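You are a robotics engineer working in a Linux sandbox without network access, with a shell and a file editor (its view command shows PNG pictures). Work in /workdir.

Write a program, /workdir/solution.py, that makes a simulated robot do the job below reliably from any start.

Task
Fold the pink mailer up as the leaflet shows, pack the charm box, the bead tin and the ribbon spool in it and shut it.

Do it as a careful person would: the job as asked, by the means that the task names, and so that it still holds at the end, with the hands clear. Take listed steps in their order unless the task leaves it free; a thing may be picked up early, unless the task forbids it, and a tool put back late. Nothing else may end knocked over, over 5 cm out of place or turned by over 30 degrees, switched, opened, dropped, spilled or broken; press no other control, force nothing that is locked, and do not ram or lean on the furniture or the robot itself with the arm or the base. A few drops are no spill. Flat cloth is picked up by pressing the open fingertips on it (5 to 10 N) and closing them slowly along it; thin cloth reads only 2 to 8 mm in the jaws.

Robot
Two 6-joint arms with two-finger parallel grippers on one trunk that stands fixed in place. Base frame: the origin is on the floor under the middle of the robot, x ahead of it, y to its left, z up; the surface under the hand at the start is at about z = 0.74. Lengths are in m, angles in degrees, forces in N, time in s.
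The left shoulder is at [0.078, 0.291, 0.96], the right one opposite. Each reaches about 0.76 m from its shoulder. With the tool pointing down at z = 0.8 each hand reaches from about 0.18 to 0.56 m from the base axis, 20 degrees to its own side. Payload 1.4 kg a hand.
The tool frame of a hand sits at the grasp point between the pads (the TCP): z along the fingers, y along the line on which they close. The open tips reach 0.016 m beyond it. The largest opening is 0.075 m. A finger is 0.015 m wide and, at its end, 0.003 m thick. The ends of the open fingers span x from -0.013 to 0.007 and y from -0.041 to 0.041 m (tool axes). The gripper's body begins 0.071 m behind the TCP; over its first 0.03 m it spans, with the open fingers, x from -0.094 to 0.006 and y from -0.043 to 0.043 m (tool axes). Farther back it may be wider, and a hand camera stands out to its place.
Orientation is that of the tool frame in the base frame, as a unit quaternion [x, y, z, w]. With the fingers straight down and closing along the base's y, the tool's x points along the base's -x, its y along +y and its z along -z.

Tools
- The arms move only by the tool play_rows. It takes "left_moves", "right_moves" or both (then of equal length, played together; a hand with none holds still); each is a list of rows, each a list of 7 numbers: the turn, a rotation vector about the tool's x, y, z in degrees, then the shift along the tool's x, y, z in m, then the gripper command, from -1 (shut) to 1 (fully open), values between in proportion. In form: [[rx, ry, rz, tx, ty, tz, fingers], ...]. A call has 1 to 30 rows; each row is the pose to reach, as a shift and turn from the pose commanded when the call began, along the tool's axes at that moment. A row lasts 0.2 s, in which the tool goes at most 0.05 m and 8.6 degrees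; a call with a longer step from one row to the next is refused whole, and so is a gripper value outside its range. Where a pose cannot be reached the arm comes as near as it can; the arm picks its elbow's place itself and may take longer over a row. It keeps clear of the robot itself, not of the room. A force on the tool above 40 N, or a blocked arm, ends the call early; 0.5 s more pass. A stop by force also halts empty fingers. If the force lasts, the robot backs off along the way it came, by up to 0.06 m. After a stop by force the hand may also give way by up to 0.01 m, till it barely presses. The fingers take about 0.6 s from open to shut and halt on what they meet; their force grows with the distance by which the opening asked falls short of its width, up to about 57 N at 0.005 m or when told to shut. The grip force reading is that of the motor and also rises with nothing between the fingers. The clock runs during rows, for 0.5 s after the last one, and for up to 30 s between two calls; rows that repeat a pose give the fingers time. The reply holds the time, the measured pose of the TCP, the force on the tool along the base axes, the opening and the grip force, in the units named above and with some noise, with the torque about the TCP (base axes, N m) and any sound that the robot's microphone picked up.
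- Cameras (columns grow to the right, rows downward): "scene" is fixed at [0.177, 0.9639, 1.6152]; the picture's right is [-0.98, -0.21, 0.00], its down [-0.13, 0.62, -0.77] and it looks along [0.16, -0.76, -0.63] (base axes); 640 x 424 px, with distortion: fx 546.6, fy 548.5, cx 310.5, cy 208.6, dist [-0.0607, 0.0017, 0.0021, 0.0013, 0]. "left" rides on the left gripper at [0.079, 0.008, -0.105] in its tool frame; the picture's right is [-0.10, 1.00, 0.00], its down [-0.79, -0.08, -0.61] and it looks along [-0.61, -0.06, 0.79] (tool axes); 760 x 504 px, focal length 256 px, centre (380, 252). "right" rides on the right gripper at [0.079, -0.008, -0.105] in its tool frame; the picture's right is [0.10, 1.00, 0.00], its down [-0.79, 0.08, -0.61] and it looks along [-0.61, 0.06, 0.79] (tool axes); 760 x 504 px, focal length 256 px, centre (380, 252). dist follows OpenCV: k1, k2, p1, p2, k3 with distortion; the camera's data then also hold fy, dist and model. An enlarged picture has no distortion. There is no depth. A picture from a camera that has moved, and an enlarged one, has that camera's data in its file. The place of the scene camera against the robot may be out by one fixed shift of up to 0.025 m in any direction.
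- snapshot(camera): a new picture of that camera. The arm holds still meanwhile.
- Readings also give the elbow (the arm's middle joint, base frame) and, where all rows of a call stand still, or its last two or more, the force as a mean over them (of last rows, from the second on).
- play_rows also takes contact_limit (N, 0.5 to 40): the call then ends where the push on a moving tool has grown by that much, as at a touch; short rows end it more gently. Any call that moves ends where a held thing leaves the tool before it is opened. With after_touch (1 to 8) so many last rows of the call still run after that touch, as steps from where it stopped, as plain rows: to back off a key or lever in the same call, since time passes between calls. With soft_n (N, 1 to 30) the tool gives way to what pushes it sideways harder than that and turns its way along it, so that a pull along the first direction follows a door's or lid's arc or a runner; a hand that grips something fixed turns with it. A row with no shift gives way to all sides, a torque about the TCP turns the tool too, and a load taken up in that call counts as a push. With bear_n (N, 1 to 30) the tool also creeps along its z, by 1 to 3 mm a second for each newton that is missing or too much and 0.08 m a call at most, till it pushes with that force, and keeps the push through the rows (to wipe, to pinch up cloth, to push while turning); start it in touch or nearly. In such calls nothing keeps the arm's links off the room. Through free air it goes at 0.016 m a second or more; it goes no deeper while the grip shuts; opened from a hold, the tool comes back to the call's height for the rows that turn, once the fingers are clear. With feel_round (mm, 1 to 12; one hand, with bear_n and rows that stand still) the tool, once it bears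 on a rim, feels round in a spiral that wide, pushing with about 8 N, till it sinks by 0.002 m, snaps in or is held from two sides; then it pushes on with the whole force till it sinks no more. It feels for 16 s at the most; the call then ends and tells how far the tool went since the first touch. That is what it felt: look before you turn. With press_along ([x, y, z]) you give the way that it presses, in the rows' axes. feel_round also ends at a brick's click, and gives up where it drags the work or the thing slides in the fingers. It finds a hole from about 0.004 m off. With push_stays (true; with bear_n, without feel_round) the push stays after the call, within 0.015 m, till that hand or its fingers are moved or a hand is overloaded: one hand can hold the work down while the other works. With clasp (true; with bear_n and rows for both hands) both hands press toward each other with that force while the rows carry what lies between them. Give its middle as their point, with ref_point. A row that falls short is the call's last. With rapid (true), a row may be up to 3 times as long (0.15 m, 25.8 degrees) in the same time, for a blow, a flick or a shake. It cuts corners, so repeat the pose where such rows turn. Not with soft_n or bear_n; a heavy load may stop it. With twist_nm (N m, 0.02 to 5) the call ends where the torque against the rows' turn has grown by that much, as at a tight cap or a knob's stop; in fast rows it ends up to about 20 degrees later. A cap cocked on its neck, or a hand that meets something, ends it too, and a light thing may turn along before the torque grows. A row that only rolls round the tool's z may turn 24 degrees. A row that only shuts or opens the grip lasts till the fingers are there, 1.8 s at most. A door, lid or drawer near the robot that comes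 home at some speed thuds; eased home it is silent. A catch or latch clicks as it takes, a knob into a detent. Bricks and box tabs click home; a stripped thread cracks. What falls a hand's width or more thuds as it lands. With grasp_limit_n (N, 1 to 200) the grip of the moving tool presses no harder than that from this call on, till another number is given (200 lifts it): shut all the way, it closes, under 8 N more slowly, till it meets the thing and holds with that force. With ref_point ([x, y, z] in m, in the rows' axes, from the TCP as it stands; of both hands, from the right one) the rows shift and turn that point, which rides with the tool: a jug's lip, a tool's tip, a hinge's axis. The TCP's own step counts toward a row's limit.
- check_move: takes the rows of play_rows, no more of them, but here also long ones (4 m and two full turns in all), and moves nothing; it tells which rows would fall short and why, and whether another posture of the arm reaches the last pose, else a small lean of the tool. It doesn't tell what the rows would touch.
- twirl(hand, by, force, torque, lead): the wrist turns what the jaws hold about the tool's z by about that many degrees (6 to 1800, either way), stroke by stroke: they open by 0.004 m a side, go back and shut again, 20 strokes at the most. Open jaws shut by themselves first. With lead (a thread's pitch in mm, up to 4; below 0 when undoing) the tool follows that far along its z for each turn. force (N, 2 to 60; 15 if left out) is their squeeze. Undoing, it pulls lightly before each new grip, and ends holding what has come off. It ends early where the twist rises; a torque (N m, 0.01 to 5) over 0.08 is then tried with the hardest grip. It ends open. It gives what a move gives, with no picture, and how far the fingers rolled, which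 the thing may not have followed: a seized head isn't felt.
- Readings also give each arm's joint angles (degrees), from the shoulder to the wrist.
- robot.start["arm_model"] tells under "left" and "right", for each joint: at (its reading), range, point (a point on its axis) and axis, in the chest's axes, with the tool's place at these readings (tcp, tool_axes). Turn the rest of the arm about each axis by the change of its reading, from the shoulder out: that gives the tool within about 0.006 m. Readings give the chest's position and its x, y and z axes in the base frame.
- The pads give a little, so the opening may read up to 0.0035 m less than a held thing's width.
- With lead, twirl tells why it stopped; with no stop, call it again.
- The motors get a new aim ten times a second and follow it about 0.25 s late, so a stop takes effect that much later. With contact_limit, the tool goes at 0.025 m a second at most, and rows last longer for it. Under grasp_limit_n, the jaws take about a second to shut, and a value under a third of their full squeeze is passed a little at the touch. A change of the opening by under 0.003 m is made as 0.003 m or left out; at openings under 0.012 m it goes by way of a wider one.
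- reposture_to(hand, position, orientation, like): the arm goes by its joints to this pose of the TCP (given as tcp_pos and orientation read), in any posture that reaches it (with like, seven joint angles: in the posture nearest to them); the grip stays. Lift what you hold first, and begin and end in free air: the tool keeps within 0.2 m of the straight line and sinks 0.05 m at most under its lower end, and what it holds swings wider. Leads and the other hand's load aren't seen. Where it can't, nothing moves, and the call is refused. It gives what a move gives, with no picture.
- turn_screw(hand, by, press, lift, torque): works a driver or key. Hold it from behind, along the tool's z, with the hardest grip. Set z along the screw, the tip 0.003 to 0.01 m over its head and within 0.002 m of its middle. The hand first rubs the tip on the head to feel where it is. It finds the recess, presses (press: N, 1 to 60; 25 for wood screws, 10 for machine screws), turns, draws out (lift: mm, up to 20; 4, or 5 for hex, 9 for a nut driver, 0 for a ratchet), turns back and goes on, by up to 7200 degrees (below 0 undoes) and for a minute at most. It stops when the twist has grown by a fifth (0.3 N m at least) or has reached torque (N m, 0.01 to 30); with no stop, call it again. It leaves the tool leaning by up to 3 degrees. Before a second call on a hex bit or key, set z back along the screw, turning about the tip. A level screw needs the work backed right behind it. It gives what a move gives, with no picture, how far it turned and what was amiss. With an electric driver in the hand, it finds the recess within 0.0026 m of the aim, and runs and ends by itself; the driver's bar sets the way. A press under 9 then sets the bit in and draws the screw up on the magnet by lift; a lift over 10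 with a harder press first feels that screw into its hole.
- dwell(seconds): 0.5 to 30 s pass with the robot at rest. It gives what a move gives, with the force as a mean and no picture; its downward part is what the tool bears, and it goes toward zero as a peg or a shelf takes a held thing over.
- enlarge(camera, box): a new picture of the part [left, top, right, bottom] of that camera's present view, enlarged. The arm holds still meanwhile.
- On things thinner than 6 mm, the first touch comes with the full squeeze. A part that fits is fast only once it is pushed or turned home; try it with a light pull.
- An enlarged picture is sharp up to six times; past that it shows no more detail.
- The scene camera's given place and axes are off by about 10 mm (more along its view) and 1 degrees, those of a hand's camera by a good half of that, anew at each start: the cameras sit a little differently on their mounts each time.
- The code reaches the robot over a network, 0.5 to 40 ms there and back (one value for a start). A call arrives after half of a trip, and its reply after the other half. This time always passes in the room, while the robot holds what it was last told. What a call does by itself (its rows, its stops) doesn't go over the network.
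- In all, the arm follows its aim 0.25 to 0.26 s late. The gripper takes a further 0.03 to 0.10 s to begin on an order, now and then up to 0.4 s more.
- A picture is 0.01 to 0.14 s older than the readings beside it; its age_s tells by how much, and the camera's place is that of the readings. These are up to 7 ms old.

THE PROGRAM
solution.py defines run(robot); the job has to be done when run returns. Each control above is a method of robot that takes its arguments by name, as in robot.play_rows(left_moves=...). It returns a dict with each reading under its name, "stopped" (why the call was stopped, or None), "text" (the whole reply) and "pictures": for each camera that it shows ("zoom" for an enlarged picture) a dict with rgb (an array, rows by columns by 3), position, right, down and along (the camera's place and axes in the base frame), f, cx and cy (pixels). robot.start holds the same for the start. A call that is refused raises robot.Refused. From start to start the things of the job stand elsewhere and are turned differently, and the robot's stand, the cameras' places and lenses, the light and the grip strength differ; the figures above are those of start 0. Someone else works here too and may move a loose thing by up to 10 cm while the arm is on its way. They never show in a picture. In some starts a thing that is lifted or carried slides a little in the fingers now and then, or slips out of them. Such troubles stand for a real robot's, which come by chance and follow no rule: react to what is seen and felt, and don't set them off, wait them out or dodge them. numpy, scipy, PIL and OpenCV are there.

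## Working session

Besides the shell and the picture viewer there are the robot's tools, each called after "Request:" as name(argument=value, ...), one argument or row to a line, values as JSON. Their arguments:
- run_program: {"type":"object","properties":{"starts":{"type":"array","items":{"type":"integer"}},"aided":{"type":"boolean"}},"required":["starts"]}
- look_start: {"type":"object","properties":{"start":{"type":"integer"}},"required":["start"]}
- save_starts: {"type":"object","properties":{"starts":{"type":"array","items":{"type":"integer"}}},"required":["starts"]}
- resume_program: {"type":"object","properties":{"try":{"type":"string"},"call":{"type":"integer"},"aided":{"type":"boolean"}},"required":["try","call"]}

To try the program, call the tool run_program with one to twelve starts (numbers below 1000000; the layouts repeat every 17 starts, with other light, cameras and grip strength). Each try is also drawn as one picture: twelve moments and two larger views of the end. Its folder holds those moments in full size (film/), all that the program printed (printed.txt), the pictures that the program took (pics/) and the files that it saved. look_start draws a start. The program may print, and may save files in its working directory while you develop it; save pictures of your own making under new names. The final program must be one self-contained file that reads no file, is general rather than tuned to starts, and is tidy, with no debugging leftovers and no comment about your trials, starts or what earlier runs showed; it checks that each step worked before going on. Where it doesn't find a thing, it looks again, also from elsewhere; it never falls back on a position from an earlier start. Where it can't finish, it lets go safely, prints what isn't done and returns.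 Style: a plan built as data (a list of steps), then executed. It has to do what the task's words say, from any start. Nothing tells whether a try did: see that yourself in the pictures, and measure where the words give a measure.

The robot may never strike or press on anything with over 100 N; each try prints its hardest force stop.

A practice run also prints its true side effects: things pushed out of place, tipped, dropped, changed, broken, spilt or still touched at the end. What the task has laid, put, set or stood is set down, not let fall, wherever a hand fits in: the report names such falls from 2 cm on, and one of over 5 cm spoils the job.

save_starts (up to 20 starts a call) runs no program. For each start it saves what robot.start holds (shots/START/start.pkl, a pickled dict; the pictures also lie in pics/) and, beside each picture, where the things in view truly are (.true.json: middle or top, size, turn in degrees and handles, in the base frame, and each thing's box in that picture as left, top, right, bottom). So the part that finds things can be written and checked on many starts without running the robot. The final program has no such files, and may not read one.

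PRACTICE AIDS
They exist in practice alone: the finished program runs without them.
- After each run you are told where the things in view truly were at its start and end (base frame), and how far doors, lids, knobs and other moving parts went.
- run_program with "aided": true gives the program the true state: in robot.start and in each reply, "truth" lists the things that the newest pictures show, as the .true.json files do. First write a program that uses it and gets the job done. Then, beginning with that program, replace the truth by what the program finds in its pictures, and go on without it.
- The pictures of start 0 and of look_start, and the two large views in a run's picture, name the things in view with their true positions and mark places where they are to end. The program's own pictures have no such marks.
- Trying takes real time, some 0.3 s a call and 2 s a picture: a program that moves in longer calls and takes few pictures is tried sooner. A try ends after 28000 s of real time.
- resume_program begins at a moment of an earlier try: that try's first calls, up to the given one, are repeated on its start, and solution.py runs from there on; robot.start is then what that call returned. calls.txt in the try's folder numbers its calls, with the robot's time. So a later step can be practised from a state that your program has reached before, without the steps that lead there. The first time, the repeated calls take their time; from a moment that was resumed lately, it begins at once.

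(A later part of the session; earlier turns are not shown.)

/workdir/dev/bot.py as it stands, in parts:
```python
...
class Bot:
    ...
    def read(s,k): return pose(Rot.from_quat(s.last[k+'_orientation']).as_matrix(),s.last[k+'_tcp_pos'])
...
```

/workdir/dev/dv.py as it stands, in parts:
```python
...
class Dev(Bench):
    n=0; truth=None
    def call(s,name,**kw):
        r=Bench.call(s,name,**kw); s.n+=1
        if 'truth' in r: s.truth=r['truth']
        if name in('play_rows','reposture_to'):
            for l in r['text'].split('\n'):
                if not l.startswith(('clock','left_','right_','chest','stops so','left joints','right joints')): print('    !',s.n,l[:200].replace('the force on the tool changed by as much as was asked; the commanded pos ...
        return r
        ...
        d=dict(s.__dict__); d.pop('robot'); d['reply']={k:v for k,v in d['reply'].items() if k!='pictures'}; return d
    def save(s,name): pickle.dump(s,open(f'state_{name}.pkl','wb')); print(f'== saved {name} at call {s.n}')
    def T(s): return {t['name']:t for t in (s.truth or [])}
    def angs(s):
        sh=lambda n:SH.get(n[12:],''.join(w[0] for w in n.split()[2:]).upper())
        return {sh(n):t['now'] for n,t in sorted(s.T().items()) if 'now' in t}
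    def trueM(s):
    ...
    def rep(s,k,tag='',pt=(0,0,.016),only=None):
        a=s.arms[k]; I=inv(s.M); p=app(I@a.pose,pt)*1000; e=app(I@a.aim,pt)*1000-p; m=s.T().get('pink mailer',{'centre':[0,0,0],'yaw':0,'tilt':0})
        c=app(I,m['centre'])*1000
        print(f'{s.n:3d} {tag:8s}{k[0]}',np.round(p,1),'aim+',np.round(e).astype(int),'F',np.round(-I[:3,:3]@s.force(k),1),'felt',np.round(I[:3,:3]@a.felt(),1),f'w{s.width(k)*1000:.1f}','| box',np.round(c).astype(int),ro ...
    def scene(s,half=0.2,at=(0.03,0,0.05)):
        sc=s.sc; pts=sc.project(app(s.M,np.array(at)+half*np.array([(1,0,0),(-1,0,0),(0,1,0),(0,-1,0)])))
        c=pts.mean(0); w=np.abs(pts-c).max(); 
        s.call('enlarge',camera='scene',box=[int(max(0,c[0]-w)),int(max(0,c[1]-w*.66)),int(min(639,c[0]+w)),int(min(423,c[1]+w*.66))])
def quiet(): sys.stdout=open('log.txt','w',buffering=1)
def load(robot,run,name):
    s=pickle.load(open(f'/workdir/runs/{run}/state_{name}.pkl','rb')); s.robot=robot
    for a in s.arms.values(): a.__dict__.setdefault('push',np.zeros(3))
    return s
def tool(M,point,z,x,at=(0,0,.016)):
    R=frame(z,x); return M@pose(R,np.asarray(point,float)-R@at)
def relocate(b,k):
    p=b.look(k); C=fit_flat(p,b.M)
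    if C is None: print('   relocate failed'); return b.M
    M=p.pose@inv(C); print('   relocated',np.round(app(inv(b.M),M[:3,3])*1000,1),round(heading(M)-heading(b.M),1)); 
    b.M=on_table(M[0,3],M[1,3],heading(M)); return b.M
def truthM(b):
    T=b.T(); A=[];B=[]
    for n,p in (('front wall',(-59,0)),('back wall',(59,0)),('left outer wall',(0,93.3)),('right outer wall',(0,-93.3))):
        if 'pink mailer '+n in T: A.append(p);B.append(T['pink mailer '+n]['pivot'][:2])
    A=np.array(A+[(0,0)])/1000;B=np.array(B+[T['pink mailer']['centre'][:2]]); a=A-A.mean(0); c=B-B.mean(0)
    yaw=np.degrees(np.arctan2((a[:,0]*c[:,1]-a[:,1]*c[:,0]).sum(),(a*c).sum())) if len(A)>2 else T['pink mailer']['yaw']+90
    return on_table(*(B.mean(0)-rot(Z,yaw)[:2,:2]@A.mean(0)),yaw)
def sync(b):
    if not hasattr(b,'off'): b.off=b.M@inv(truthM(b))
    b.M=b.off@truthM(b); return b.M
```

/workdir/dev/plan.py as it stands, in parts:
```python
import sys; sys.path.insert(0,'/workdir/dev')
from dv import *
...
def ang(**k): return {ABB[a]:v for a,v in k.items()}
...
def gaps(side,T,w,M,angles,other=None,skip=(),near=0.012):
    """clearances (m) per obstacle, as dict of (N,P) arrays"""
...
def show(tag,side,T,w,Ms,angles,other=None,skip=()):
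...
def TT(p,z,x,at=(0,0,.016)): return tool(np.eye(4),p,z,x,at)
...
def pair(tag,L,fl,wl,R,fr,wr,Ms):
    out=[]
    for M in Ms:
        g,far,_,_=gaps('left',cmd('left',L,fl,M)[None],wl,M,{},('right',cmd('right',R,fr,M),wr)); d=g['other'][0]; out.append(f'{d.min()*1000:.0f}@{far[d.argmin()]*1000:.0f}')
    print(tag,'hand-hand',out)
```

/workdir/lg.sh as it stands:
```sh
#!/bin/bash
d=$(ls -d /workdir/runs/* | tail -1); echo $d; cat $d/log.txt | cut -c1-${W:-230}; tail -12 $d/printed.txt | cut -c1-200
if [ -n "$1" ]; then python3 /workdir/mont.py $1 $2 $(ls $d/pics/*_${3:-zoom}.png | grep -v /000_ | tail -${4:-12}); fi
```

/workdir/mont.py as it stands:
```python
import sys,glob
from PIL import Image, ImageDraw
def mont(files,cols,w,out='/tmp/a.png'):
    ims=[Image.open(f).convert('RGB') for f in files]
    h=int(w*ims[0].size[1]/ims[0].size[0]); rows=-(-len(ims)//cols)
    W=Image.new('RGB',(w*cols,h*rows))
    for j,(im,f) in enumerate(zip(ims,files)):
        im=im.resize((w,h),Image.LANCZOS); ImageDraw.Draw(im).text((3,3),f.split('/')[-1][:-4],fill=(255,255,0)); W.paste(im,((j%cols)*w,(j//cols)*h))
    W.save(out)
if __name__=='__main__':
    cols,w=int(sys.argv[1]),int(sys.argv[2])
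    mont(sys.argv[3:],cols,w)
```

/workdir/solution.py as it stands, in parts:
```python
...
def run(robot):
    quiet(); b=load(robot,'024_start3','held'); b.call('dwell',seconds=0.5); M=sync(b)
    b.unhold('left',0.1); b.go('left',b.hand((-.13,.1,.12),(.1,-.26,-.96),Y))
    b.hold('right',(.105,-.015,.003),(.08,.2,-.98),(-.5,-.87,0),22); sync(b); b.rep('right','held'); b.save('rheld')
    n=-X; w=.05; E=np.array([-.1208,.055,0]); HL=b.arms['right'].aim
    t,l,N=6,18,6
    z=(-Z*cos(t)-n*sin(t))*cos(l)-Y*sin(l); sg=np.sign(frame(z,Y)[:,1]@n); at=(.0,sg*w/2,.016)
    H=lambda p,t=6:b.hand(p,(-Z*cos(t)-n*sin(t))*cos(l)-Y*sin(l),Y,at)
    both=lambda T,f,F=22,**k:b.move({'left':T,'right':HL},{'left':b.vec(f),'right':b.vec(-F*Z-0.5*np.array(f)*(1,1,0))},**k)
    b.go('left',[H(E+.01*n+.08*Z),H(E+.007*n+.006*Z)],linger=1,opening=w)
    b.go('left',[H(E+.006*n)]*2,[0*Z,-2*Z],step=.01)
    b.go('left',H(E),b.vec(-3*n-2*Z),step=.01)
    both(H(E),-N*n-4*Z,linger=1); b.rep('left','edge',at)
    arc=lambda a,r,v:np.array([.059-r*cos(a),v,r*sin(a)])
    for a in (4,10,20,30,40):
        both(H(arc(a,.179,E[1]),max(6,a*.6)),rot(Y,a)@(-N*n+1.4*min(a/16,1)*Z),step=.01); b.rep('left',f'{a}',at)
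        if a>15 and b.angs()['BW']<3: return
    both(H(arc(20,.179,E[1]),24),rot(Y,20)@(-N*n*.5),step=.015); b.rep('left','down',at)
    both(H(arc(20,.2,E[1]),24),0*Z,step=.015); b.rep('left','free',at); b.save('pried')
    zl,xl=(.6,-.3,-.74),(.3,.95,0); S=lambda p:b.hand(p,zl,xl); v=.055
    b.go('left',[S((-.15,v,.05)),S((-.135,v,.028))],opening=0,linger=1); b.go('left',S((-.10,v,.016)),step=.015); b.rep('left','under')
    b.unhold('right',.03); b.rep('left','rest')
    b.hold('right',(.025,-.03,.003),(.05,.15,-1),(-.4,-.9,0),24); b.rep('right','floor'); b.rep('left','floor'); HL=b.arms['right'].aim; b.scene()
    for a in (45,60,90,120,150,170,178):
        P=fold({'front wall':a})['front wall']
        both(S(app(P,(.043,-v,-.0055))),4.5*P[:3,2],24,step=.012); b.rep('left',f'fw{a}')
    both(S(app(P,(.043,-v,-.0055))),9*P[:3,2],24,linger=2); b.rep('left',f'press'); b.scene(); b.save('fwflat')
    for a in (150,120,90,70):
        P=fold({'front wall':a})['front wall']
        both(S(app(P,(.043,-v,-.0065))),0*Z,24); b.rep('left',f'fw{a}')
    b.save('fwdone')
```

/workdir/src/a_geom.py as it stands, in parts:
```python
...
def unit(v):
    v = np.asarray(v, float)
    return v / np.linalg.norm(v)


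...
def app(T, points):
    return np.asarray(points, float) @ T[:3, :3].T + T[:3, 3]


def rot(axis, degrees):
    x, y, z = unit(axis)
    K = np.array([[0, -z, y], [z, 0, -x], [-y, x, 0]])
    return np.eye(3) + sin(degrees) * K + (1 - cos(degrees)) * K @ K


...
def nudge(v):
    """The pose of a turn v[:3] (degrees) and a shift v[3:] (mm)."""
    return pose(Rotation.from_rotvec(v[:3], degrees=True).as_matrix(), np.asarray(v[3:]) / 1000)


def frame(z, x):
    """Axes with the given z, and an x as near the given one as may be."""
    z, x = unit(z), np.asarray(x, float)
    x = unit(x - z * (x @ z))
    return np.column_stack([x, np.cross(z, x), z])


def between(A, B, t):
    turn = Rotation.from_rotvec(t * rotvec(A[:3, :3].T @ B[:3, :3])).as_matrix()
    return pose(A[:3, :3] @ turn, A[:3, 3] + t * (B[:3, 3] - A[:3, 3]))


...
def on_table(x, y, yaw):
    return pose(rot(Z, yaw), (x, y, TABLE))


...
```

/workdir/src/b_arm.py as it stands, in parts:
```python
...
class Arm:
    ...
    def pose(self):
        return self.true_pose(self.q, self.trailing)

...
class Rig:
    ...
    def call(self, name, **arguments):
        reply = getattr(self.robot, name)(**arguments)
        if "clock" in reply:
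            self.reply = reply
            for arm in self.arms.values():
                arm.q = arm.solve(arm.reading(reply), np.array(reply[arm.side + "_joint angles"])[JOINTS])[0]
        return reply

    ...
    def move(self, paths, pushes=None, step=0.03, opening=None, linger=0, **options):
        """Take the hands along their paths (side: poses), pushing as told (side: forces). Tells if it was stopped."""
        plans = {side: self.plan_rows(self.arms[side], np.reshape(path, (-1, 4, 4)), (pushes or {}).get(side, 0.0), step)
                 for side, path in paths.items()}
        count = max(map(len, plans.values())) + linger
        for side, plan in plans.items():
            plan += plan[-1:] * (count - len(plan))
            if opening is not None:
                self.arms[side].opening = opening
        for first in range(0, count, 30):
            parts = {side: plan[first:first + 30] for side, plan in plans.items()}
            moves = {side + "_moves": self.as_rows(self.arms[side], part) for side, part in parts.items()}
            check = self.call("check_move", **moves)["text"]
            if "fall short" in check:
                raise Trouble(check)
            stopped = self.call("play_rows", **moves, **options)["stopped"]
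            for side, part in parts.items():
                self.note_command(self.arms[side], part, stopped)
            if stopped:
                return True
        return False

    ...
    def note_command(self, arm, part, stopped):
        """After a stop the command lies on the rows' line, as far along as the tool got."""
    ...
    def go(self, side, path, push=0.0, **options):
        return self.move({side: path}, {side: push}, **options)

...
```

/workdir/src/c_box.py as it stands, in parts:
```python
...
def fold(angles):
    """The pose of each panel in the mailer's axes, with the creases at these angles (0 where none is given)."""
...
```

```bash
cd /workdir; ./lg.sh
```

```text
/workdir/runs/036_start3
144 held    r [ 99.2 -18.4  -0.5] aim+ [4 4 3] F [ -0.3  -0.6 -23.8] felt [  0.2   0.1 -20.5] w0.0 | box [3 7 2] 1 0 
== saved rheld at call 144
152 edge    l [-119.7   55.     0.7] aim+ [-1  0 -1] F [ 4.7  0.1 -5.4] felt [ 5.8 -0.3 -4.2] w50.4 | box [3 7 2] 1 0 
154 4       l [-118.8   55.3    9.2] aim+ [-1  0  3] F [ 5.5 -0.1  0.6] felt [5.4 0.  1.1] w50.4 | box [3 7 4] 1 2 BW=2
156 10      l [-117.2   55.5   27.6] aim+ [0 0 3] F [ 6.4 -1.   1.2] felt [5.1 0.3 1.8] w50.4 | box [3 7 9] 1 7 BW=7 FW=3
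158 20      l [-110.    57.8   56.2] aim+ [ 1 -3  5] F [4.8 0.6 0.4] felt [ 6.2 -0.3 -0.2] w50.4 | box [ 5  8 17] 1 15 BW=15 FW=6
160 30      l [-62.6  54.5 100.2] aim+ [-34   1 -11] F [-1.5  1.2  0.4] felt [ 0.4  0.1 -1.4] w49.8 | box [3 8 2] 1 0 
```

```bash
cd /workdir; python3 - <<'E'
s=open('/workdir/solution.py').read()
i=s.index("    b.go('left',[H(E+.01*n"); j=s.index("    zl,xl=")
s=s[:i]+'''    arc=lambda a,r,v:np.array([.059-r*cos(a),v,r*sin(a)])
    for N,A,tt in ((8,40,0),(9.5,40,0),(9.5,30,0)):
        b.go('left',[H(E+.015*n+.1*Z,15),H(E+.007*n+.006*Z)],linger=1,opening=w)
        b.go('left',[H(E+.006*n)]*2,[0*Z,-2*Z],step=.01)
        b.go('left',H(E),b.vec(-3*n-2*Z),step=.01)
        both(H(E),-N*n-4*Z); b.rep('left','edge',at)
        As=np.linspace(0,A,6)[1:]
        both([H(arc(a,.178,E[1]),6+tt*a) for a in As],[rot(Y,a)@(-N*n+2*min(a/16,1)*Z) for a in As],step=.025); b.rep('left',f'N{N}',at)
        both([H(arc(A*.5,.179,E[1])),H(arc(A*.5,.2,E[1]))],[rot(Y,A*.5)@(-N*n*.4),0*Z],step=.015); b.rep('left','free',at)
        if b.angs()['BW']>6: break
    else: return
    b.save('pried')
'''+s[j:]
open('/workdir/solution.py','w').write(s)
E
```

```text
(no output)
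```

Request:
resume_program(
  try="024_start3",
  call=133,
  aided=true,
)

```text
start 3: the program crashed; ended at 149 s after 19 calls; force stops 0; side effects: order box front is still touched; order box back is still touched; picture: runs/037_start3/film.png
truly, at the start (base frame, m): pink mailer middle [0.344, -0.135, 0.741], turned -83.0 degrees; charm box middle [0.335, 0.172, 0.752], turned -99.0 degrees; pink mailer inside top [0.348, -0.134, 0.743], turned -83.0 degrees; bead tin middle [0.422, 0.152, 0.752], turned -113.0 degrees; ribbon spool middle [0.51, 0.132, 0.752], turned -88.0 degrees; pink mailer front wall middle [0.255, -0.146, 0.741], turned to 0.0 degrees (shut 90.0, open 0.0); order tray middle [0.422, 0.152, 0.744], turned -103.0 degrees; pink mailer left outer wall middle [0.329, -0.01, 0.741], turned to -0.0 degrees (shut 90.0, open 0.0); pink mailer left front ear middle [0.242, -0.03, 0.741], turned to -0.0 degrees (shut 90.0, open 0.0); pink mailer back wall middle [0.434, -0.123, 0.741], turned to -0.0 degrees (shut 90.0, open 0.0); pink mailer left inner wall middle [0.321, 0.058, 0.741], turned to 0.0 degrees (shut 90.0, open 0.0); pink mailer right outer wall middle [0.36, -0.259, 0.741], turned to -0.0 degrees (shut 90.0, open 0.0); pink mailer right front ear middle [0.27, -0.261, 0.741], turned to -0.0 degrees (shut 90.0, open 0.0); pink mailer left wall top middle [0.325, 0.024, 0.741], turned to 0.0 degrees (shut 90.0, open 0.0); pink mailer left back ear middle [0.419, -0.008, 0.741], turned to 0.0 degrees (shut 90.0, open 0.0); pink mailer right back ear middle [0.447, -0.239, 0.741], turned to 0.0 degrees (shut 90.0, open 0.0)
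truly, at the end (base frame, m): pink mailer middle [0.381, -0.189, 0.742], turned -114.0 degrees; charm box middle [0.335, 0.172, 0.752], turned -99.0 degrees; pink mailer inside top [0.385, -0.19, 0.743], turned -114.0 degrees; bead tin middle [0.422, 0.152, 0.752], turned -113.0 degrees; ribbon spool middle [0.51, 0.132, 0.752], turned -88.0 degrees; pink mailer back wall middle [0.464, -0.226, 0.741], turned to -0.0 degrees (shut 90.0, open 0.0); pink mailer left front ear middle [0.347, -0.046, 0.742], turned to 0.0 degrees (shut 90.0, open 0.0); pink mailer front wall middle [0.299, -0.152, 0.742], turned to 0.0 degrees (shut 90.0, open 0.0); pink mailer lid middle [0.545, -0.262, 0.741], turned to 0.0 degrees (shut 90.0, open 0.0); pink mailer right back ear middle [0.415, -0.331, 0.742], turned to 0.0 degrees (shut 90.0, open 0.0); pink mailer right lid wing middle [0.502, -0.358, 0.742], turned to 0.0 degrees (shut 90.0, open 0.0); pink mailer left outer wall middle [0.432, -0.074, 0.742], turned to 0.0 degrees (shut 90.0, open 0.0); pink mailer left back ear middle [0.51, -0.119, 0.742], turned to 0.0 degrees (shut 90.0, open 0.0); pink mailer left wall top middle [0.446, -0.043, 0.742], turned to -0.0 degrees (shut 90.0, open 0.0); pink mailer right outer wall middle [0.33, -0.303, 0.742], turned to 0.0 degrees (shut 90.0, open 0.0); pink mailer left lid wing middle [0.588, -0.166, 0.742], turned to 0.0 degrees (shut 90.0, open 0.0)
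truly, parts that move: pink mailer front wall turns from 90 (shut) to 0 (open) degrees: 0 at the start, 0 to 0 on the way, 0 at the end; pink mailer left outer wall turns from 90 (shut) to 0 (open) degrees: -0 at the start, -0 to -0 on the way, 0 at the end; pink mailer left front ear turns from 90 (shut) to 0 (open) degrees: -0 at the start, -0 to -0 on the way, 0 at the end; pink mailer back wall turns from 90 (shut) to 0 (open) degrees: -0 at the start, -0 to -0 on the way, -0 at the end; pink mailer left inner wall turns from 90 (shut) to 0 (open) degrees: 0 at the start, 0 to 0.1 on the way, 0.1 at the end; pink mailer right outer wall turns from 90 (shut) to 0 (open) degrees: -0 at the start, -0 to -0 on the way, 0 at the end; pink mailer right front ear turns from 90 (shut) to 0 (open) degrees: -0 at the start, -0 to -0 on the way, 0 at the end; pink mailer left wall top turns from 90 (shut) to 0 (open) degrees: 0 at the start, 0 to 0 on the way, -0 at the end
Traceback (most recent call last):
  File "solution.py", line 19, in run
    both([H(arc(a,.178,E[1]),6+tt*a) for a in As],[rot(Y,a)@(-N*n+2*min(a/16,1)*Z) for a in As],step=.025); b.rep('left',f'N{N}',at)
    ~~~~^^^^^^^^^^^^^^^^^^^^^^^^^^^^^^^^^^^^^^^^^^^^^^^^^^^^^^^^^^^^^^^^^^^^^^^^^^^^^^^^^^^^^^^^^^^^^^^^^^
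  File "solution.py", line 11, in <lambda>
    both=lambda T,f,F=22,**k:b.move({'left':T,'right':HL},{'left':b.vec(f),'right':b.vec(-F*Z-0.5*np.array(f)*(1,1,0))},**k)
                             ~~~~~~^^^^^^^^^^^^^^^^^^^^^^^^^^^^^^^^^^^^^^^^^^^^^^^^^^^^^^^^^^^^^^^^^^^^^^^^^^^^^^^^^^^^^^^^^
  File "/workdir/src/b_arm.py", line 155, in move
    plans = {side: self.plan_rows(self.arms[side], np.reshape(path, (-1, 4, 4)), (pushes or {}).get(side, 0.0), step)
                   ~~~~~~~~~~~~~~^^^^^^^^^^^^^^^^^^^^^^^^^^^^^^^^^^^^^^^^^^^^^^^^^^^^^^^^^^^^^^^^^^^^^^^^^^^^^^^^^^^^
  File "/workdir/src/b_arm.py", line 135, in plan_rows
    for goal, push in zip(path, np.broadcast_to(pushes, (len(path), 3))):
                                ~~~~~~~~~~~~~~~^^^^^^^^^^^^^^^^^^^^^^^^
ValueError: operands could not be broadcast together with remapped shapes [original->remapped]: (5,3)  and requested shape (1,3)
```

```bash
cd /workdir; ./lg.sh
```

```text
/workdir/runs/037_start3
144 held    r [ 99.6 -19.1  -0.5] aim+ [4 5 3] F [ -0.4  -0.6 -23.7] felt [  0.1   0.3 -20.4] w0.0 | box [3 7 2] 1 0 
== saved rheld at call 144
152 edge    l [-119.    56.1    1. ] aim+ [-2 -1 -1] F [ 7.  -0.2 -3.7] felt [ 7.5 -0.3 -3.8] w50.4 | box [3 7 2] 1 0 
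    plans = {side: self.plan_rows(self.arms[side], np.reshape(path, (-1, 4, 4)), (pushes or {}).get(side, 0.0), step)
                   ~~~~~~~~~~~~~~^^^^^^^^^^^^^^^^^^^^^^^^^^^^^^^^^^^^^^^^^^^^^^^^^^^^^^^^^^^^^^^^^^^^^^^^^^^^^^^^^^^^
  File "/workdir/src/b_arm.py", line 135, in plan_rows
    for goal, push in zip(path, np.broadcast_to(pushes, (len(path), 3))):
                                ~~~~~~~~~~~~~~~^^^^^^^^^^^^^^^^^^^^^^^^
    return _broadcast_to(array, shape, subok=subok, readonly=True)
    it = np.nditer(
        (array,), flags=['multi_index', 'refs_ok', 'zerosize_ok'] + extras,
        op_flags=['readonly'], itershape=shape, order='C')
ValueError: operands could not be broadcast together with remapped shapes [original->remapped]: (5,3)  and requested shape (1,3)
```

```bash
cd /workdir; cat > src/e_hands.py <<'E'
# ---------------------------------------------------------------- what the hands can do to the mailer

TIP = (0, 0, 0.016)


class Bench(Rig):
    """The robot at the mailer, whose pose is self.M. Points, directions and forces are given in the mailer's axes."""

    holder = None

    def hand(self, point, z, x, at=TIP):
        """The tool's pose that has its point `at` on `point`, its z along z and its x about along x."""
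        R = frame(z, x)
        return self.M @ pose(R, np.asarray(point, float) - R @ at)

    def vec(self, v):
        return np.asarray(v, float) @ self.M[:3, :3].T

    def tip(self, side, at=TIP):
        return app(inv(self.M) @ self.arms[side].pose, at)

    def hold(self, side, point, z, x, force):
        T = self.hand(point, z, x)
        self.go(side, [pose(None, 0.08 * Z) @ T, pose(None, 0.008 * Z) @ T], opening=0)
        self.go(side, T, -3 * Z, step=0.01)
        self.go(side, T, -force * Z, linger=1)
        self.holder = side, force

    def unhold(self, side, rise=0.08):
        T = self.arms[side].aim
        self.go(side, [T, pose(None, rise * Z) @ T])
        self.holder = None

    def work(self, side, path, pushes=0.0, **options):
        """Move one hand, pushing as told; a hand that holds the mailer down leans against that push."""
        path = np.reshape(path, (-1, 4, 4))
        paths, pushes = {side: path}, {side: self.vec(np.broadcast_to(pushes, (len(path), 3)))}
        if self.holder:
            other, force = self.holder
            paths[other], pushes[other] = self.arms[other].aim, -force * Z - 0.5 * pushes[side][-1] * (1, 1, 0)
        return self.move(paths, pushes, **options)

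    def drag(self, goal):
        """Press on both inner walls and slide the mailer. The fingers slip a third of the way, so they go farther."""
        spots = {side: (0, 0.2 * s, CARD) for side, s in SIGN.items()}

        def on(side, M, height=0.0):
            p = app(M, spots[side]) + height * Z
            out = (p - self.arms[side].points[0]) * (1, 1, 0)
            z = -Z + unit(out) * np.interp(np.linalg.norm(out), (0.42, 0.66), (0, 0.9))
            R = frame(z, -out)
            return pose(R, p - R @ TIP)

        M = self.M
        ends = [between(M, goal, t) for t in np.linspace(0, 1.45, 9)[1:]]
        self.move({side: [on(side, M, 0.1), on(side, M, 0.01)] for side in SIDES}, opening=0)
        self.move({side: on(side, M) for side in SIDES}, {side: -5 * Z for side in SIDES}, linger=1)
        pushes = {side: [-5 * Z + 2 * unit(on(side, b)[:3, 3] - on(side, a)[:3, 3]) for a, b in zip([M] + ends, ends)] for side in SIDES}
        self.move({side: [on(side, T) for T in ends] for side in SIDES}, pushes, step=0.015, linger=2)
        self.move({side: [on(side, ends[-1]), on(side, ends[-1], 0.1)] for side in SIDES})
E
python3 - <<'E'
s=open('/workdir/src/b_arm.py').read()
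s=s.replace("""            if opening is not None:
                self.arms[side].opening = opening
""","""            if opening is not None and not self.arms[side].push[2] < -10:
                self.arms[side].opening = opening
""")
open('/workdir/src/b_arm.py','w').write(s)
s=open('/workdir/dev/dv.py').read()
s=s.replace("""    def call(s,name,**kw):
        r=Bench""","""    def call(s,name,**kw):
        if s.robot is None: return dry_call(s,name,kw)
        r=Bench""")
s=s.replace("def quiet(): sys.stdout=open('log.txt','w',buffering=1)","""def quiet():
    if not DRY: sys.stdout=open('log.txt','w',buffering=1)
DRY=bool(os.environ.get('DRY'))
def guarded(f):
    def run(robot):
        quiet()
        try: f(robot)
        except Exception as e:
            import traceback; tb=traceback.extract_tb(e.__traceback__)
            print('CRASH',repr(e)[:300],[(os.path.basename(t.filename),t.lineno) for t in tb][1:])
    return run
def dry_call(s,name,kw):
    s.n+=1
    if name=='play_rows':
        import plan
        L={}
        for k,a in s.arms.items():
            rows=kw.get(k+'_moves'); L[k]=np.array([a.command@nudge(np.r_[r[:3],np.array(r[3:6])*1000]) for r in rows] if rows else [a.command]*len(next(v for n,v in kw.items() if n.endswith('_moves'))))
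        worst={}
        for i in range(len(L['left'])):
            g,far,room,q=plan.gaps('left',L['left'][i:i+1],s.arms['left'].opening,np.eye(4),{},('right',L['right'][i],s.arms['right'].opening))
            g2,far2,room2,_=plan.gaps('right',L['right'][i:i+1],s.arms['right'].opening,np.eye(4),{})
            for n,d,f in (('hands',g['other'][0],far),('plateL',g['plate'][0],far),('plateR',g2['plate'][0],far2)):
                if d.min()<worst.get(n,(0.008,))[0]: worst[n]=(d.min(),f[d.argmin()],i)
            for n,r in (('roomL',room[0]),('roomR',room2[0])):
                if r/1000<worst.get(n,(0.005,))[0]: worst[n]=(r/1000,0,i)
        if worst:
            import traceback; ln=[t.lineno for t in traceback.extract_stack() if t.filename.endswith('solution.py')]
            print('   dry',s.n,'line',ln,' '.join(f'{n}:{d*1000:.0f}@{f*1000:.0f}r{i}' for n,(d,f,i) in worst.items()))
    return {'text':'','stopped':None}""")
s=s.replace("    def save(s,name): pickle","    def save(s,name):\n        if not DRY: pickle")
s=s.replace("        a=s.arms[k]; I=inv(s.M);","        if DRY: return\n        a=s.arms[k]; I=inv(s.M);")
s=s.replace("    def angs(s):\n","    def angs(s):\n        if DRY: return __import__('collections').defaultdict(lambda:45)\n")
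s=s.replace("def sync(b):\n","def sync(b):\n    if DRY: return b.M\n")
s=s.replace("    def scene(s,half=0.2,at=(0.03,0,0.05)):\n","    def note_command(s,arm,part,stopped):\n        Bench.note_command(s,arm,part,stopped)\n        if DRY: arm.q=arm.wanted\n    def scene(s,half=0.2,at=(0.03,0,0.05)):\n        if DRY: return\n")
open('/workdir/dev/dv.py','w').write(s)
E
cat > dry.sh <<'E'
#!/bin/bash
cd /workdir; DRY=1 python3 -c "
import runpy; runpy.run_path('/workdir/solution.py')['run'](None)" 2>&1 | tail -${1:-25}
E
chmod +x dry.sh
cat > solution.py <<'E'
import sys; sys.path.insert(0,'/workdir/dev')
from dv import *
@guarded
def run(robot):
    b=load(robot,'037_start3','rheld'); b.call('dwell',seconds=0.5); M=sync(b); b.holder='right',22
    n=-X; w=.05; E=np.array([-.1208,.055,0]); l=18; W=lambda *a,**k:b.work('left',*a,**k)
    zt=lambda t:(-Z*cos(t)-n*sin(t))*cos(l)-Y*sin(l); at=(.0,np.sign(frame(zt(6),Y)[:,1]@n)*w/2,.016)
    H=lambda p,t=6:b.hand(p,zt(t),Y,at)
    arc=lambda a,r,v:np.array([.059-r*cos(a),v,r*sin(a)])
    for N,A,tt in ((7.5,40,0.2),(9,40,0.2),(9,30,0)):
        W([H(E+.015*n+.1*Z,15),H(E+.007*n+.006*Z)],linger=1,opening=w)
        W([H(E+.006*n)]*2,[0*Z,-2*Z],step=.01)
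        W(H(E),-3*n-2*Z,step=.01)
        W(H(E),-N*n-4*Z); b.rep('left','edge',at)
        As=np.linspace(0,A,6)[1:]
        W([H(arc(a,.178,E[1]),6+tt*a) for a in As],[rot(Y,a)@(-N*n+2*min(a/16,1)*Z) for a in As],step=.025); b.rep('left',f'N{N}',at)
        W([H(arc(A*.5,.179,E[1]),12),H(arc(A*.5,.2,E[1]),12)],[rot(Y,A*.5)@(-N*n*.4),0*Z],step=.015); b.rep('left','free',at)
        if b.angs()['BW']>6: break
    else: return
    b.save('pried')
    zl,xl=(.6,-.3,-.74),(.3,.95,0); S=lambda p:b.hand(p,zl,xl); v=.055
    W([S((-.135,v,.06)),S((-.13,v,.028))],opening=0,linger=1); W(S((-.10,v,.016)),step=.015); b.rep('left','under')
    b.unhold('right',.03); b.rep('left','rest')
    b.hold('right',(.025,-.03,.003),(.05,.15,-1),(-.4,-.9,0),24); b.rep('right','floor'); b.rep('left','floor'); b.scene()
    for a in (45,60,90,120,150,170,178):
        P=fold({'front wall':a})['front wall']
        W(S(app(P,(.043,-v,-.0055))),4.5*P[:3,2],step=.012); b.rep('left',f'fw{a}')
    W(S(app(P,(.043,-v,-.0055))),9*P[:3,2],linger=2); b.rep('left',f'press'); b.scene(); b.save('fwflat')
    for a in (150,120,90,70):
        P=fold({'front wall':a})['front wall']
        W(S(app(P,(.043,-v,-.0065)))); b.rep('left',f'fw{a}')
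    b.save('fwdone')
E
time ./dry.sh
```

```text
   dry 159 line [22, 6] plateL:-12@143r7
   dry 161 line [22, 6] plateL:-11@132r0
   dry 163 line [23] plateL:5@132r0
   dry 165 line [24] plateL:5@132r0
   dry 167 line [24] plateL:5@132r0
   dry 169 line [24] plateL:5@132r0
   dry 177 line [27, 6] hands:7@8r1
real	0m1.362s
user	0m1.301s
sys	0m0.128s
```

```bash
cd /workdir; sed -i 's/zl,xl=(.6,-.3,-.74),(.3,.95,0)/zl,xl=(.64,-.28,-.72),(.05,1,0)/; s/W(\[S((-.135,v,.06)),S((-.13,v,.028))\],opening=0,linger=1); W(S((-.10,v,.016)),step=.015)/W([S((-.132,v,.06)),S((-.126,v,.028))],opening=0,linger=1); W(S((-.102,v,.012)),step=.015)/' solution.py; ./dry.sh
```

```text
   dry 159 line [22, 6] plateL:-11@132r6
   dry 161 line [22, 6] plateL:-5@132r0
   dry 163 line [23] plateL:6@132r0
   dry 165 line [24] plateL:6@132r0
   dry 167 line [24] plateL:6@132r0
   dry 169 line [24] plateL:6@132r0
   dry 177 line [27, 6] hands:7@8r1
   dry 187 line [31, 6] hands:8@16r3
```

Request:
resume_program(
  try="037_start3",
  call=144,
  aided=true,
)

```text
start 3: the program ran to its end; ended at 154 s after 14 calls; force stops 0; side effects: order box back is still touched; picture: runs/038_start3/film.png
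truly, at the start (base frame, m): pink mailer middle [0.344, -0.135, 0.741], turned -83.0 degrees; charm box middle [0.335, 0.172, 0.752], turned -99.0 degrees; pink mailer inside top [0.348, -0.134, 0.743], turned -83.0 degrees; bead tin middle [0.422, 0.152, 0.752], turned -113.0 degrees; ribbon spool middle [0.51, 0.132, 0.752], turned -88.0 degrees; pink mailer front wall middle [0.255, -0.146, 0.741], turned to 0.0 degrees (shut 90.0, open 0.0); order tray middle [0.422, 0.152, 0.744], turned -103.0 degrees; pink mailer left outer wall middle [0.329, -0.01, 0.741], turned to -0.0 degrees (shut 90.0, open 0.0); pink mailer left front ear middle [0.242, -0.03, 0.741], turned to -0.0 degrees (shut 90.0, open 0.0); pink mailer back wall middle [0.434, -0.123, 0.741], turned to -0.0 degrees (shut 90.0, open 0.0); pink mailer left inner wall middle [0.321, 0.058, 0.741], turned to 0.0 degrees (shut 90.0, open 0.0); pink mailer right outer wall middle [0.36, -0.259, 0.741], turned to -0.0 degrees (shut 90.0, open 0.0); pink mailer right front ear middle [0.27, -0.261, 0.741], turned to -0.0 degrees (shut 90.0, open 0.0); pink mailer left wall top middle [0.325, 0.024, 0.741], turned to 0.0 degrees (shut 90.0, open 0.0); pink mailer left back ear middle [0.419, -0.008, 0.741], turned to 0.0 degrees (shut 90.0, open 0.0); pink mailer right back ear middle [0.447, -0.239, 0.741], turned to 0.0 degrees (shut 90.0, open 0.0)
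truly, at the end (base frame, m): pink mailer middle [0.382, -0.188, 0.75], turned -115.0 degrees; charm box middle [0.335, 0.172, 0.752], turned -99.0 degrees; pink mailer inside top [0.386, -0.19, 0.751], turned -115.0 degrees; bead tin middle [0.422, 0.152, 0.752], turned -113.0 degrees; ribbon spool middle [0.51, 0.132, 0.752], turned -88.0 degrees; pink mailer back wall middle [0.464, -0.226, 0.741], turned to 8.2 degrees (shut 90.0, open 0.0); pink mailer lid middle [0.545, -0.263, 0.742], turned to 0.4 degrees (shut 90.0, open 0.0); pink mailer left front ear middle [0.35, -0.046, 0.763], turned to 0.0 degrees (shut 90.0, open 0.0); pink mailer front wall middle [0.301, -0.151, 0.763], turned to 1.1 degrees (shut 90.0, open 0.0); pink mailer right back ear middle [0.415, -0.331, 0.742], turned to 0.1 degrees (shut 90.0, open 0.0); pink mailer right lid wing middle [0.502, -0.359, 0.742], turned to 0.1 degrees (shut 90.0, open 0.0); pink mailer left back ear middle [0.511, -0.119, 0.742], turned to 0.0 degrees (shut 90.0, open 0.0); pink mailer right outer wall middle [0.331, -0.302, 0.751], turned to 1.4 degrees (shut 90.0, open 0.0); pink mailer left outer wall middle [0.434, -0.075, 0.751], turned to 1.3 degrees (shut 90.0, open 0.0); pink mailer left lid wing middle [0.589, -0.167, 0.742], turned to 0.0 degrees (shut 90.0, open 0.0); pink mailer tuck flap middle [0.623, -0.298, 0.742], turned to 0.0 degrees (shut 90.0, open 0.0)
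truly, parts that move: pink mailer front wall turns from 90 (shut) to 0 (open) degrees: 0 at the start, 0 to 6.8 on the way, 1.1 at the end; pink mailer left outer wall turns from 90 (shut) to 0 (open) degrees: -0 at the start, -0 to 1.3 on the way, 1.3 at the end; pink mailer left front ear turns from 90 (shut) to 0 (open) degrees: -0 at the start, -0 to -0 on the way, 0 at the end; pink mailer back wall turns from 90 (shut) to 0 (open) degrees: -0 at the start, -0 to 33 on the way, 8.2 at the end; pink mailer left inner wall turns from 90 (shut) to 0 (open) degrees: 0 at the start, 0 to 0.1 on the way, 0.1 at the end; pink mailer right outer wall turns from 90 (shut) to 0 (open) degrees: -0 at the start, -0 to 1.4 on the way, 1.4 at the end; pink mailer right front ear turns from 90 (shut) to 0 (open) degrees: -0 at the start, -0 to -0 on the way, 0 at the end; pink mailer left wall top turns from 90 (shut) to 0 (open) degrees: 0 at the start, 0 to 0 on the way, -0 at the end
```

```bash
cd /workdir; ./lg.sh
```

```text
/workdir/runs/038_start3
153 edge    l [-119.5   55.     0.4] aim+ [-1  0 -1] F [ 8.9 -2.1 -4.7] felt [ 7.3 -0.3 -4.2] w50.4 | box [3 7 2] 1 0 
155 N7.5    l [-85.2  57.3 106.7] aim+ [ 8 -2  8] F [ 7.2 -0.2 -2.3] felt [ 6.7  0.5 -0.6] w50.4 | box [13  8 34] 0 33 BW=33 FW=7
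157 free    l [-129.9   55.4   67.9] aim+ [1 0 0] F [-1.2  1.1  0.6] felt [ 0.3  0.1 -0.2] w49.8 | box [ 3  8 10] 0 8 BW=8
== saved pried at call 157
CRASH Trouble("left hand would fall short: row 6, 7, 8, 9 (row 6: the arm would meet the robot's body; short by 0.01 m and 4.0 degrees; no clear posture reaches the last pose from here; it does with the tool turned by [9.0, 12.0, 
```

```bash
cd /workdir; python3 - <<'E'
s=open('/workdir/solution.py').read()
s=s.replace("((7.5,40,0.2),(9,40,0.2),(9,30,0))","((7.5,58,0.3),)").replace("As=np.linspace(0,A,6)[1:]","As=np.linspace(0,A,7)[1:]")
s=s.replace("W([S((-.132,v,.06)),S((-.126,v,.028))],opening=0,linger=1); W(S((-.102,v,.012)),step=.015)","W([S((-.128,v,.085)),S((-.118,v,.048))],opening=0,linger=1); W(S((-.09,v,.03)),step=.015)")
s=s.replace("for a in (45,60,90","for a in (60,90")
open('/workdir/solution.py','w').write(s)
E
./dry.sh
```

```text
   dry 159 line [22, 6] plateL:-9@132r7
   dry 161 line [22, 6] plateL:0@132r0
   dry 175 line [27, 6] hands:7@8r1
```

```bash
cd /workdir; cat > /tmp/p1.py <<'E'
import sys; sys.path.insert(0,'/workdir/dev')
from plan import *
Ms=[on_table(.375,-.19,-25)]
for zl in ((.64,-.28,-.72),(.6,-.45,-.66),(.55,-.55,-.63),(.5,-.3,-.81),(.55,-.1,-.83),(.75,-.3,-.59)):
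  for xl in ((.05,1,0),(-.3,1,0),(-.5,1,-.5),(.0,.3,1),(-1,.2,0)):
    T=TT((-.118,.06,.045),zl,xl); g,far,room,q=gaps('left',T[None],0,Ms[0],{}); T2=TT((-.1,.06,.015),zl,xl); g2,*_=gaps('left',T2[None],0,Ms[0],{})
    print(zl,np.round(T[:3,0],2),'plate %.0f %.0f'%(g['plate'].min()*1000,g2['plate'].min()*1000),'room %.0f'%room[0])
E
python3 /tmp/p1.py
```

```text
(0.64, -0.28, -0.72) [ 0.21  0.96 -0.18] plate -9 7 room 46
(0.64, -0.28, -0.72) [ 0.    0.93 -0.36] plate 4 20 room 48
(0.64, -0.28, -0.72) [-0.29  0.78 -0.56] plate 32 38 room 50
(0.64, -0.28, -0.72) [0.76 0.11 0.63] plate -13 -16 room -24
(0.64, -0.28, -0.72) [-0.75  0.01 -0.67] plate -15 1 room 48
(0.6, -0.45, -0.66) [ 0.33  0.89 -0.31] plate -5 11 room 39
(0.6, -0.45, -0.66) [ 0.09  0.86 -0.5 ] plate 12 24 room 41
(0.6, -0.45, -0.66) [-0.22  0.7  -0.68] plate 39 49 room 43
(0.6, -0.45, -0.66) [ 0.71 -0.09  0.7 ] plate -1 -5 room -42
(0.6, -0.45, -0.66) [-0.78 -0.15 -0.61] plate -9 7 room 43
(0.55, -0.55, -0.63) [ 0.39  0.83 -0.38] plate 0 16 room 37
(0.55, -0.55, -0.63) [ 0.12  0.8  -0.59] plate 22 32 room 39
(0.55, -0.55, -0.63) [-0.2   0.65 -0.74] plate 47 59 room 41
(0.55, -0.55, -0.63) [ 0.64 -0.2   0.74] plate 12 -2 room -53
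(0.55, -0.55, -0.63) [-0.82 -0.21 -0.53] plate -3 13 room 43
(0.5, -0.3, -0.81) [ 0.2   0.95 -0.23] plate 3 18 room 53
(0.5, -0.3, -0.81) [-0.08  0.92 -0.39] plate 27 36 room 56
(0.5, -0.3, -0.81) [-0.35  0.79 -0.51] plate 45 60 room 58
(0.5, -0.3, -0.81) [0.86 0.06 0.51] plate -9 8 room -26
(0.5, -0.3, -0.81) [-0.84  0.04 -0.53] plate -4 13 room 57
(0.55, -0.1, -0.83) [ 0.09  0.99 -0.06] plate -3 13 room 56
(0.55, -0.1, -0.83) [-0.15  0.96 -0.22] plate 14 29 room 57
(0.55, -0.1, -0.83) [-0.43  0.82 -0.38] plate 34 47 room 58
(0.55, -0.1, -0.83) [0.8  0.36 0.48] plate -16 -8 room -1
(0.55, -0.1, -0.83) [-0.81  0.17 -0.56] plate -14 3 room 60
(0.75, -0.3, -0.59) [ 0.26  0.95 -0.16] plate -11 -19 room 39
(0.75, -0.3, -0.59) [ 0.1   0.93 -0.34] plate -9 -9 room 40
(0.75, -0.3, -0.59) [-0.18  0.76 -0.62] plate 18 10 room 41
(0.75, -0.3, -0.59) [0.64 0.12 0.76] plate -30 -30 room -28
(0.75, -0.3, -0.59) [-0.63 -0.07 -0.77] plate -20 -4 room 39
```

```bash
cd /workdir; sed -i 's/zl,xl=(.64,-.28,-.72),(.05,1,0)/zl,xl=(.6,-.35,-.72),(-.28,1,0)/; s/; v=.055/; v=.06/' solution.py; ./dry.sh
```

```text
(no output)
```

Request:
resume_program(
  try="037_start3",
  call=144,
  aided=true,
)

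```text
start 3: the program ran to its end; ended at 175 s after 49 calls; force stops 0; side effects: order box is still touched; picture: runs/039_start3/film.png
truly, at the start (base frame, m): pink mailer middle [0.344, -0.135, 0.741], turned -83.0 degrees; charm box middle [0.335, 0.172, 0.752], turned -99.0 degrees; pink mailer inside top [0.348, -0.134, 0.743], turned -83.0 degrees; bead tin middle [0.422, 0.152, 0.752], turned -113.0 degrees; ribbon spool middle [0.51, 0.132, 0.752], turned -88.0 degrees; pink mailer front wall middle [0.255, -0.146, 0.741], turned to 0.0 degrees (shut 90.0, open 0.0); order tray middle [0.422, 0.152, 0.744], turned -103.0 degrees; pink mailer left outer wall middle [0.329, -0.01, 0.741], turned to -0.0 degrees (shut 90.0, open 0.0); pink mailer left front ear middle [0.242, -0.03, 0.741], turned to -0.0 degrees (shut 90.0, open 0.0); pink mailer back wall middle [0.434, -0.123, 0.741], turned to -0.0 degrees (shut 90.0, open 0.0); pink mailer left inner wall middle [0.321, 0.058, 0.741], turned to 0.0 degrees (shut 90.0, open 0.0); pink mailer right outer wall middle [0.36, -0.259, 0.741], turned to -0.0 degrees (shut 90.0, open 0.0); pink mailer right front ear middle [0.27, -0.261, 0.741], turned to -0.0 degrees (shut 90.0, open 0.0); pink mailer left wall top middle [0.325, 0.024, 0.741], turned to 0.0 degrees (shut 90.0, open 0.0); pink mailer left back ear middle [0.419, -0.008, 0.741], turned to 0.0 degrees (shut 90.0, open 0.0); pink mailer right back ear middle [0.447, -0.239, 0.741], turned to 0.0 degrees (shut 90.0, open 0.0)
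truly, at the end (base frame, m): pink mailer middle [0.401, -0.199, 0.741], turned -118.0 degrees; charm box middle [0.335, 0.172, 0.752], turned -99.0 degrees; pink mailer inside top [0.404, -0.2, 0.743], turned -118.0 degrees; bead tin middle [0.422, 0.152, 0.752], turned -113.0 degrees; ribbon spool middle [0.51, 0.132, 0.752], turned -88.0 degrees; pink mailer left front ear middle [0.377, -0.054, 0.742], turned to 0.0 degrees (shut 90.0, open 0.0); pink mailer front wall middle [0.321, -0.156, 0.742], turned to 0.1 degrees (shut 90.0, open 0.0); pink mailer right outer wall middle [0.342, -0.309, 0.742], turned to 0.6 degrees (shut 90.0, open 0.0); pink mailer back wall middle [0.48, -0.241, 0.749], turned to 13.6 degrees (shut 90.0, open 0.0); pink mailer right back ear middle [0.424, -0.343, 0.749], turned to 0.1 degrees (shut 90.0, open 0.0); pink mailer right front ear middle [0.268, -0.259, 0.742], turned to 0.0 degrees (shut 90.0, open 0.0); pink mailer right wall top middle [0.326, -0.34, 0.742], turned to -0.1 degrees (shut 90.0, open 0.0); pink mailer left outer wall middle [0.46, -0.088, 0.742], turned to 0.6 degrees (shut 90.0, open 0.0); pink mailer left wall top middle [0.476, -0.058, 0.742], turned to -0.0 degrees (shut 90.0, open 0.0); pink mailer right inner wall middle [0.309, -0.37, 0.743], turned to 0.1 degrees (shut 90.0, open 0.0); pink mailer left back ear middle [0.534, -0.138, 0.749], turned to 0.0 degrees (shut 90.0, open 0.0)
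truly, parts that move: pink mailer front wall turns from 90 (shut) to 0 (open) degrees: 0 at the start, -0.8 to 6.8 on the way, 0.1 at the end; pink mailer left outer wall turns from 90 (shut) to 0 (open) degrees: -0 at the start, -0 to 1.6 on the way, 0.6 at the end; pink mailer left front ear turns from 90 (shut) to 0 (open) degrees: -0 at the start, -0 to -0 on the way, 0 at the end; pink mailer back wall turns from 90 (shut) to 0 (open) degrees: -0 at the start, -0 to 49 on the way, 13.6 at the end; pink mailer left inner wall turns from 90 (shut) to 0 (open) degrees: 0 at the start, 0 to 0.1 on the way, 0.1 at the end; pink mailer right outer wall turns from 90 (shut) to 0 (open) degrees: -0 at the start, -0 to 1.7 on the way, 0.6 at the end; pink mailer right front ear turns from 90 (shut) to 0 (open) degrees: -0 at the start, -0 to -0 on the way, 0 at the end; pink mailer left wall top turns from 90 (shut) to 0 (open) degrees: 0 at the start, 0 to 0 on the way, -0 at the end
```

```bash
cd /workdir; ./lg.sh
```

```text
/workdir/runs/039_start3
153 edge    l [-119.4   55.     0.5] aim+ [-2  0 -1] F [ 8.  -1.1 -4. ] felt [ 7.2 -0.2 -3.9] w50.4 | box [3 8 2] 1 0 
155 N7.5    l [-51.   58.7 142. ] aim+ [16 -4  9] F [ 7.1 -0.6 -4.4] felt [ 7.1 -0.1 -3.8] w50.1 | box [24  9 47] 0 49 BW=49 FW=7
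157 free    l [-115.9   55.5   95.1] aim+ [0 0 2] F [-2.   1.5  0.6] felt [-0.   0.1  0.3] w49.8 | box [ 6  9 18] 0 16 BW=16
== saved pried at call 157
161 under   l [-115.7   59.6   12. ] aim+ [26  0 18] F [ 5.5 -0.9 -1.5] felt [ 6.2 -0.6 -3.4] w0.0 | box [4 8 9] 0 8 BW=8 LOW=2 ROW=2
163 rest    l [-95.3  57.9  24.9] aim+ [5 2 5] F [ 1.  -0.7  0.6] felt [-1.4  1.3  3.1] w0.0 | box [23  5 14] -2 12 BW=12
169 floor   r [ 23.6 -33.7   0.5] aim+ [1 4 2] F [  0.1   0.7 -25. ] felt [ -0.3   0.2 -21.9] w0.0 | box [25  6  1] -3 0 BW=14
169 floor   l [-94.   57.9  26.1] aim+ [4 2 4] F [ 0.3 -0.1  0.1] felt [-1.7  1.3  3. ] w0.0 | box [25  6  1] -3 0 BW=14
172 fw60    l [-59.9  52.8  63.4] aim+ [-26   7 -28] F [-0.4  0.5  0.6] felt [-1.2  0.7  2.3] w0.0 | box [25  6  1] -3 0 BW=14
174 fw90    l [-41.9  57.4  66.5] aim+ [-23   3 -22] F [ 0.9 -0.3 -1.2] felt [ 0.2  0.  -0.3] w0.0 | box [25  6  1] -3 0 BW=14
176 fw120   l [-33.2  63.6  46.3] aim+ [-9 -3 -5] F [ 0.5 -1.3 -0.7] felt [ 1.4 -0.4 -1.6] w0.0 | box [25  6  1] -3 0 BW=14
178 fw150   l [-31.5  67.9  12.6] aim+ [ 7 -8 15] F [ 2.1 -1.4 -0.4] felt [-0.9  0.5  0.7] w0.0 | box [25  6  1] -3 0 BW=14
180 fw170   l [-31.1  66.9   2.9] aim+ [13 -7 11] F [ 4.1 -2.  -4.2] felt [ 3.  -1.  -4.7] w0.0 | box [25  6  1] -3 0 BW=14
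182 fw178   l [-31.3  66.5   2.2] aim+ [15 -6  6] F [  9.2  -3.9 -11.4] felt [ 5.7 -2.2 -8. ] w0.0 | box [25  6  1] -3 0 BW=14
184 press   l [-32.5  66.7   0.7] aim+ [16 -7  8] F [  7.3  -2.1 -14.2] felt [  6.2  -2.3 -13.1] w0.0 | box [25  6  1] -3 0 BW=14
== saved fwflat at call 185
187 fw150   l [-28.7  66.   22.2] aim+ [ 4 -6  6] F [-1.3  0.4  0.3] felt [-0.2 -0.2  0.7] w0.0 | box [25  6  1] -3 0 BW=14
189 fw120   l [-44.8  63.9  37.8] aim+ [ 2 -4  4] F [-0.7  0.6  0. ] felt [-1.   0.3  1.7] w0.0 | box [25  6  1] -3 0 BW=14
191 fw90    l [-65.2  62.6  42.3] aim+ [ 0 -3  2] F [-2.4  0.9  0.3] felt [-0.2 -0.1  0.7] w0.0 | box [25  6  1] -3 0 BW=14
193 fw70    l [-79.7  63.2  37.4] aim+ [ 0 -3  2] F [-1.3  1.1  0.1] felt [-0.6 -0.   1.1] w0.0 | box [25  6  1] -3 0 BW=14
== saved fwdone at call 193
```

```bash
cd /workdir; python3 - <<'E'
s=open('/workdir/src/e_hands.py').read()
s=s.replace("    def drag(self, goal):",'''    def follow(self, side, poses, ways, force, most=12.0, stride=0.012, trace=None):
        """Push a panel along a path of poses, each time with the force that it took last, along that pose's way.
        Returns the forces felt, by the index of the pose that was reached."""
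        arm, tips, felt, reached = self.arms[side], app_each(poses, TIP), [], 0
        length = np.r_[0, np.cumsum(np.linalg.norm(np.diff(tips, axis=0), axis=1))]
        for _ in range(int(length[-1] / stride) + 12):
            goal = min(np.searchsorted(length, length[reached] + stride), len(poses) - 1)
            self.work(side, poses[goal], force * ways[goal], step=0.015)
            reached = np.linalg.norm(tips - app(arm.pose, TIP), axis=1).argmin()
            force = float(np.clip(arm.felt() @ self.vec(ways[reached]), 0, most))
            felt.append((reached, force))
            if trace:
                trace(reached, force)
            if length[-1] - length[reached] < 0.003 or force == most:
                break
        return np.array(felt)

    def drag(self, goal):''')
open('/workdir/src/e_hands.py','w').write(s)
s=open('/workdir/src/a_geom.py').read()
s=s.replace("def rot(axis, degrees):",'''def app_each(poses, point):
    return (np.asarray(poses) @ np.r_[point, 1])[:, :3]


def rot(axis, degrees):''')
open('/workdir/src/a_geom.py','w').write(s)
E
cat > /tmp/p1.py <<'E'
import sys; sys.path.insert(0,'/workdir/dev')
from plan import *
Ms=[on_table(.375,-.19,-25),on_table(.40,-.24,-25)]
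zl,xl=(.6,-.35,-.72),(-.28,1,0); v=.06
for p,zr,xr in (((.016,-.03,.003),(0,.2,-1),(-.4,-.9,0)),((.016,-.04,.003),(0.1,.25,-1),(-.9,-.4,0)),((.016,-.04,.003),(-0.1,.2,-1),(-.7,-.7,0)),((.016,-.04,.003),(0,.3,-1),(0,-1,0))):
  R=TT(p,zr,xr); show('R','right',R,0,Ms,ang(FW=150,BW=16))
  for a in (45,90,120,175):
    L=TT(on('FW',ang(FW=a),.042,-v),zl,xl); f=7*fold(ang(FW=a))['front wall'][:3,2]
    pair(a,L,f,0,R,-30*Z-.5*f*(1,1,0),0,Ms)
E
python3 /tmp/p1.py
```

```text
R        z[ 0.    0.2  -0.98] x[-0.41 -0.89 -0.18] room [57 61] q [ 35 112  27  10 -37] FW:7@37
45 hand-hand ['20@8', '20@8']
90 hand-hand ['19@8', '17@8']
120 hand-hand ['19@23', '15@32']
175 hand-hand ['21@121', '16@121']
R        z[ 0.1   0.24 -0.97] x[-0.91 -0.37 -0.18] room [50 57] q [ 32 118  19  11   0] FW:7@37 floor:16@24
45 hand-hand ['71@121', '67@121']
90 hand-hand ['59@121', '56@121']
120 hand-hand ['65@121', '62@121']
175 hand-hand ['56@121', '49@121']
R        z[-0.1   0.2  -0.98] x[-0.72 -0.7  -0.07] room [57 52] q [ 40 104  36  13 -21] FW:11@37 floor:14@24
45 hand-hand ['64@8', '65@8']
90 hand-hand ['58@8', '57@8']
120 hand-hand ['57@8', '54@8']
175 hand-hand ['58@121', '55@121']
R        z[ 0.    0.29 -0.96] x[ 0.   -0.96 -0.29] room [48 54] q [ 30 121  22  15 -63] FW:8@37
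45 hand-hand ['30@24', '26@8']
90 hand-hand ['36@64', '33@121']
120 hand-hand ['24@121', '20@112']
175 hand-hand ['5@121', '-3@121']
```

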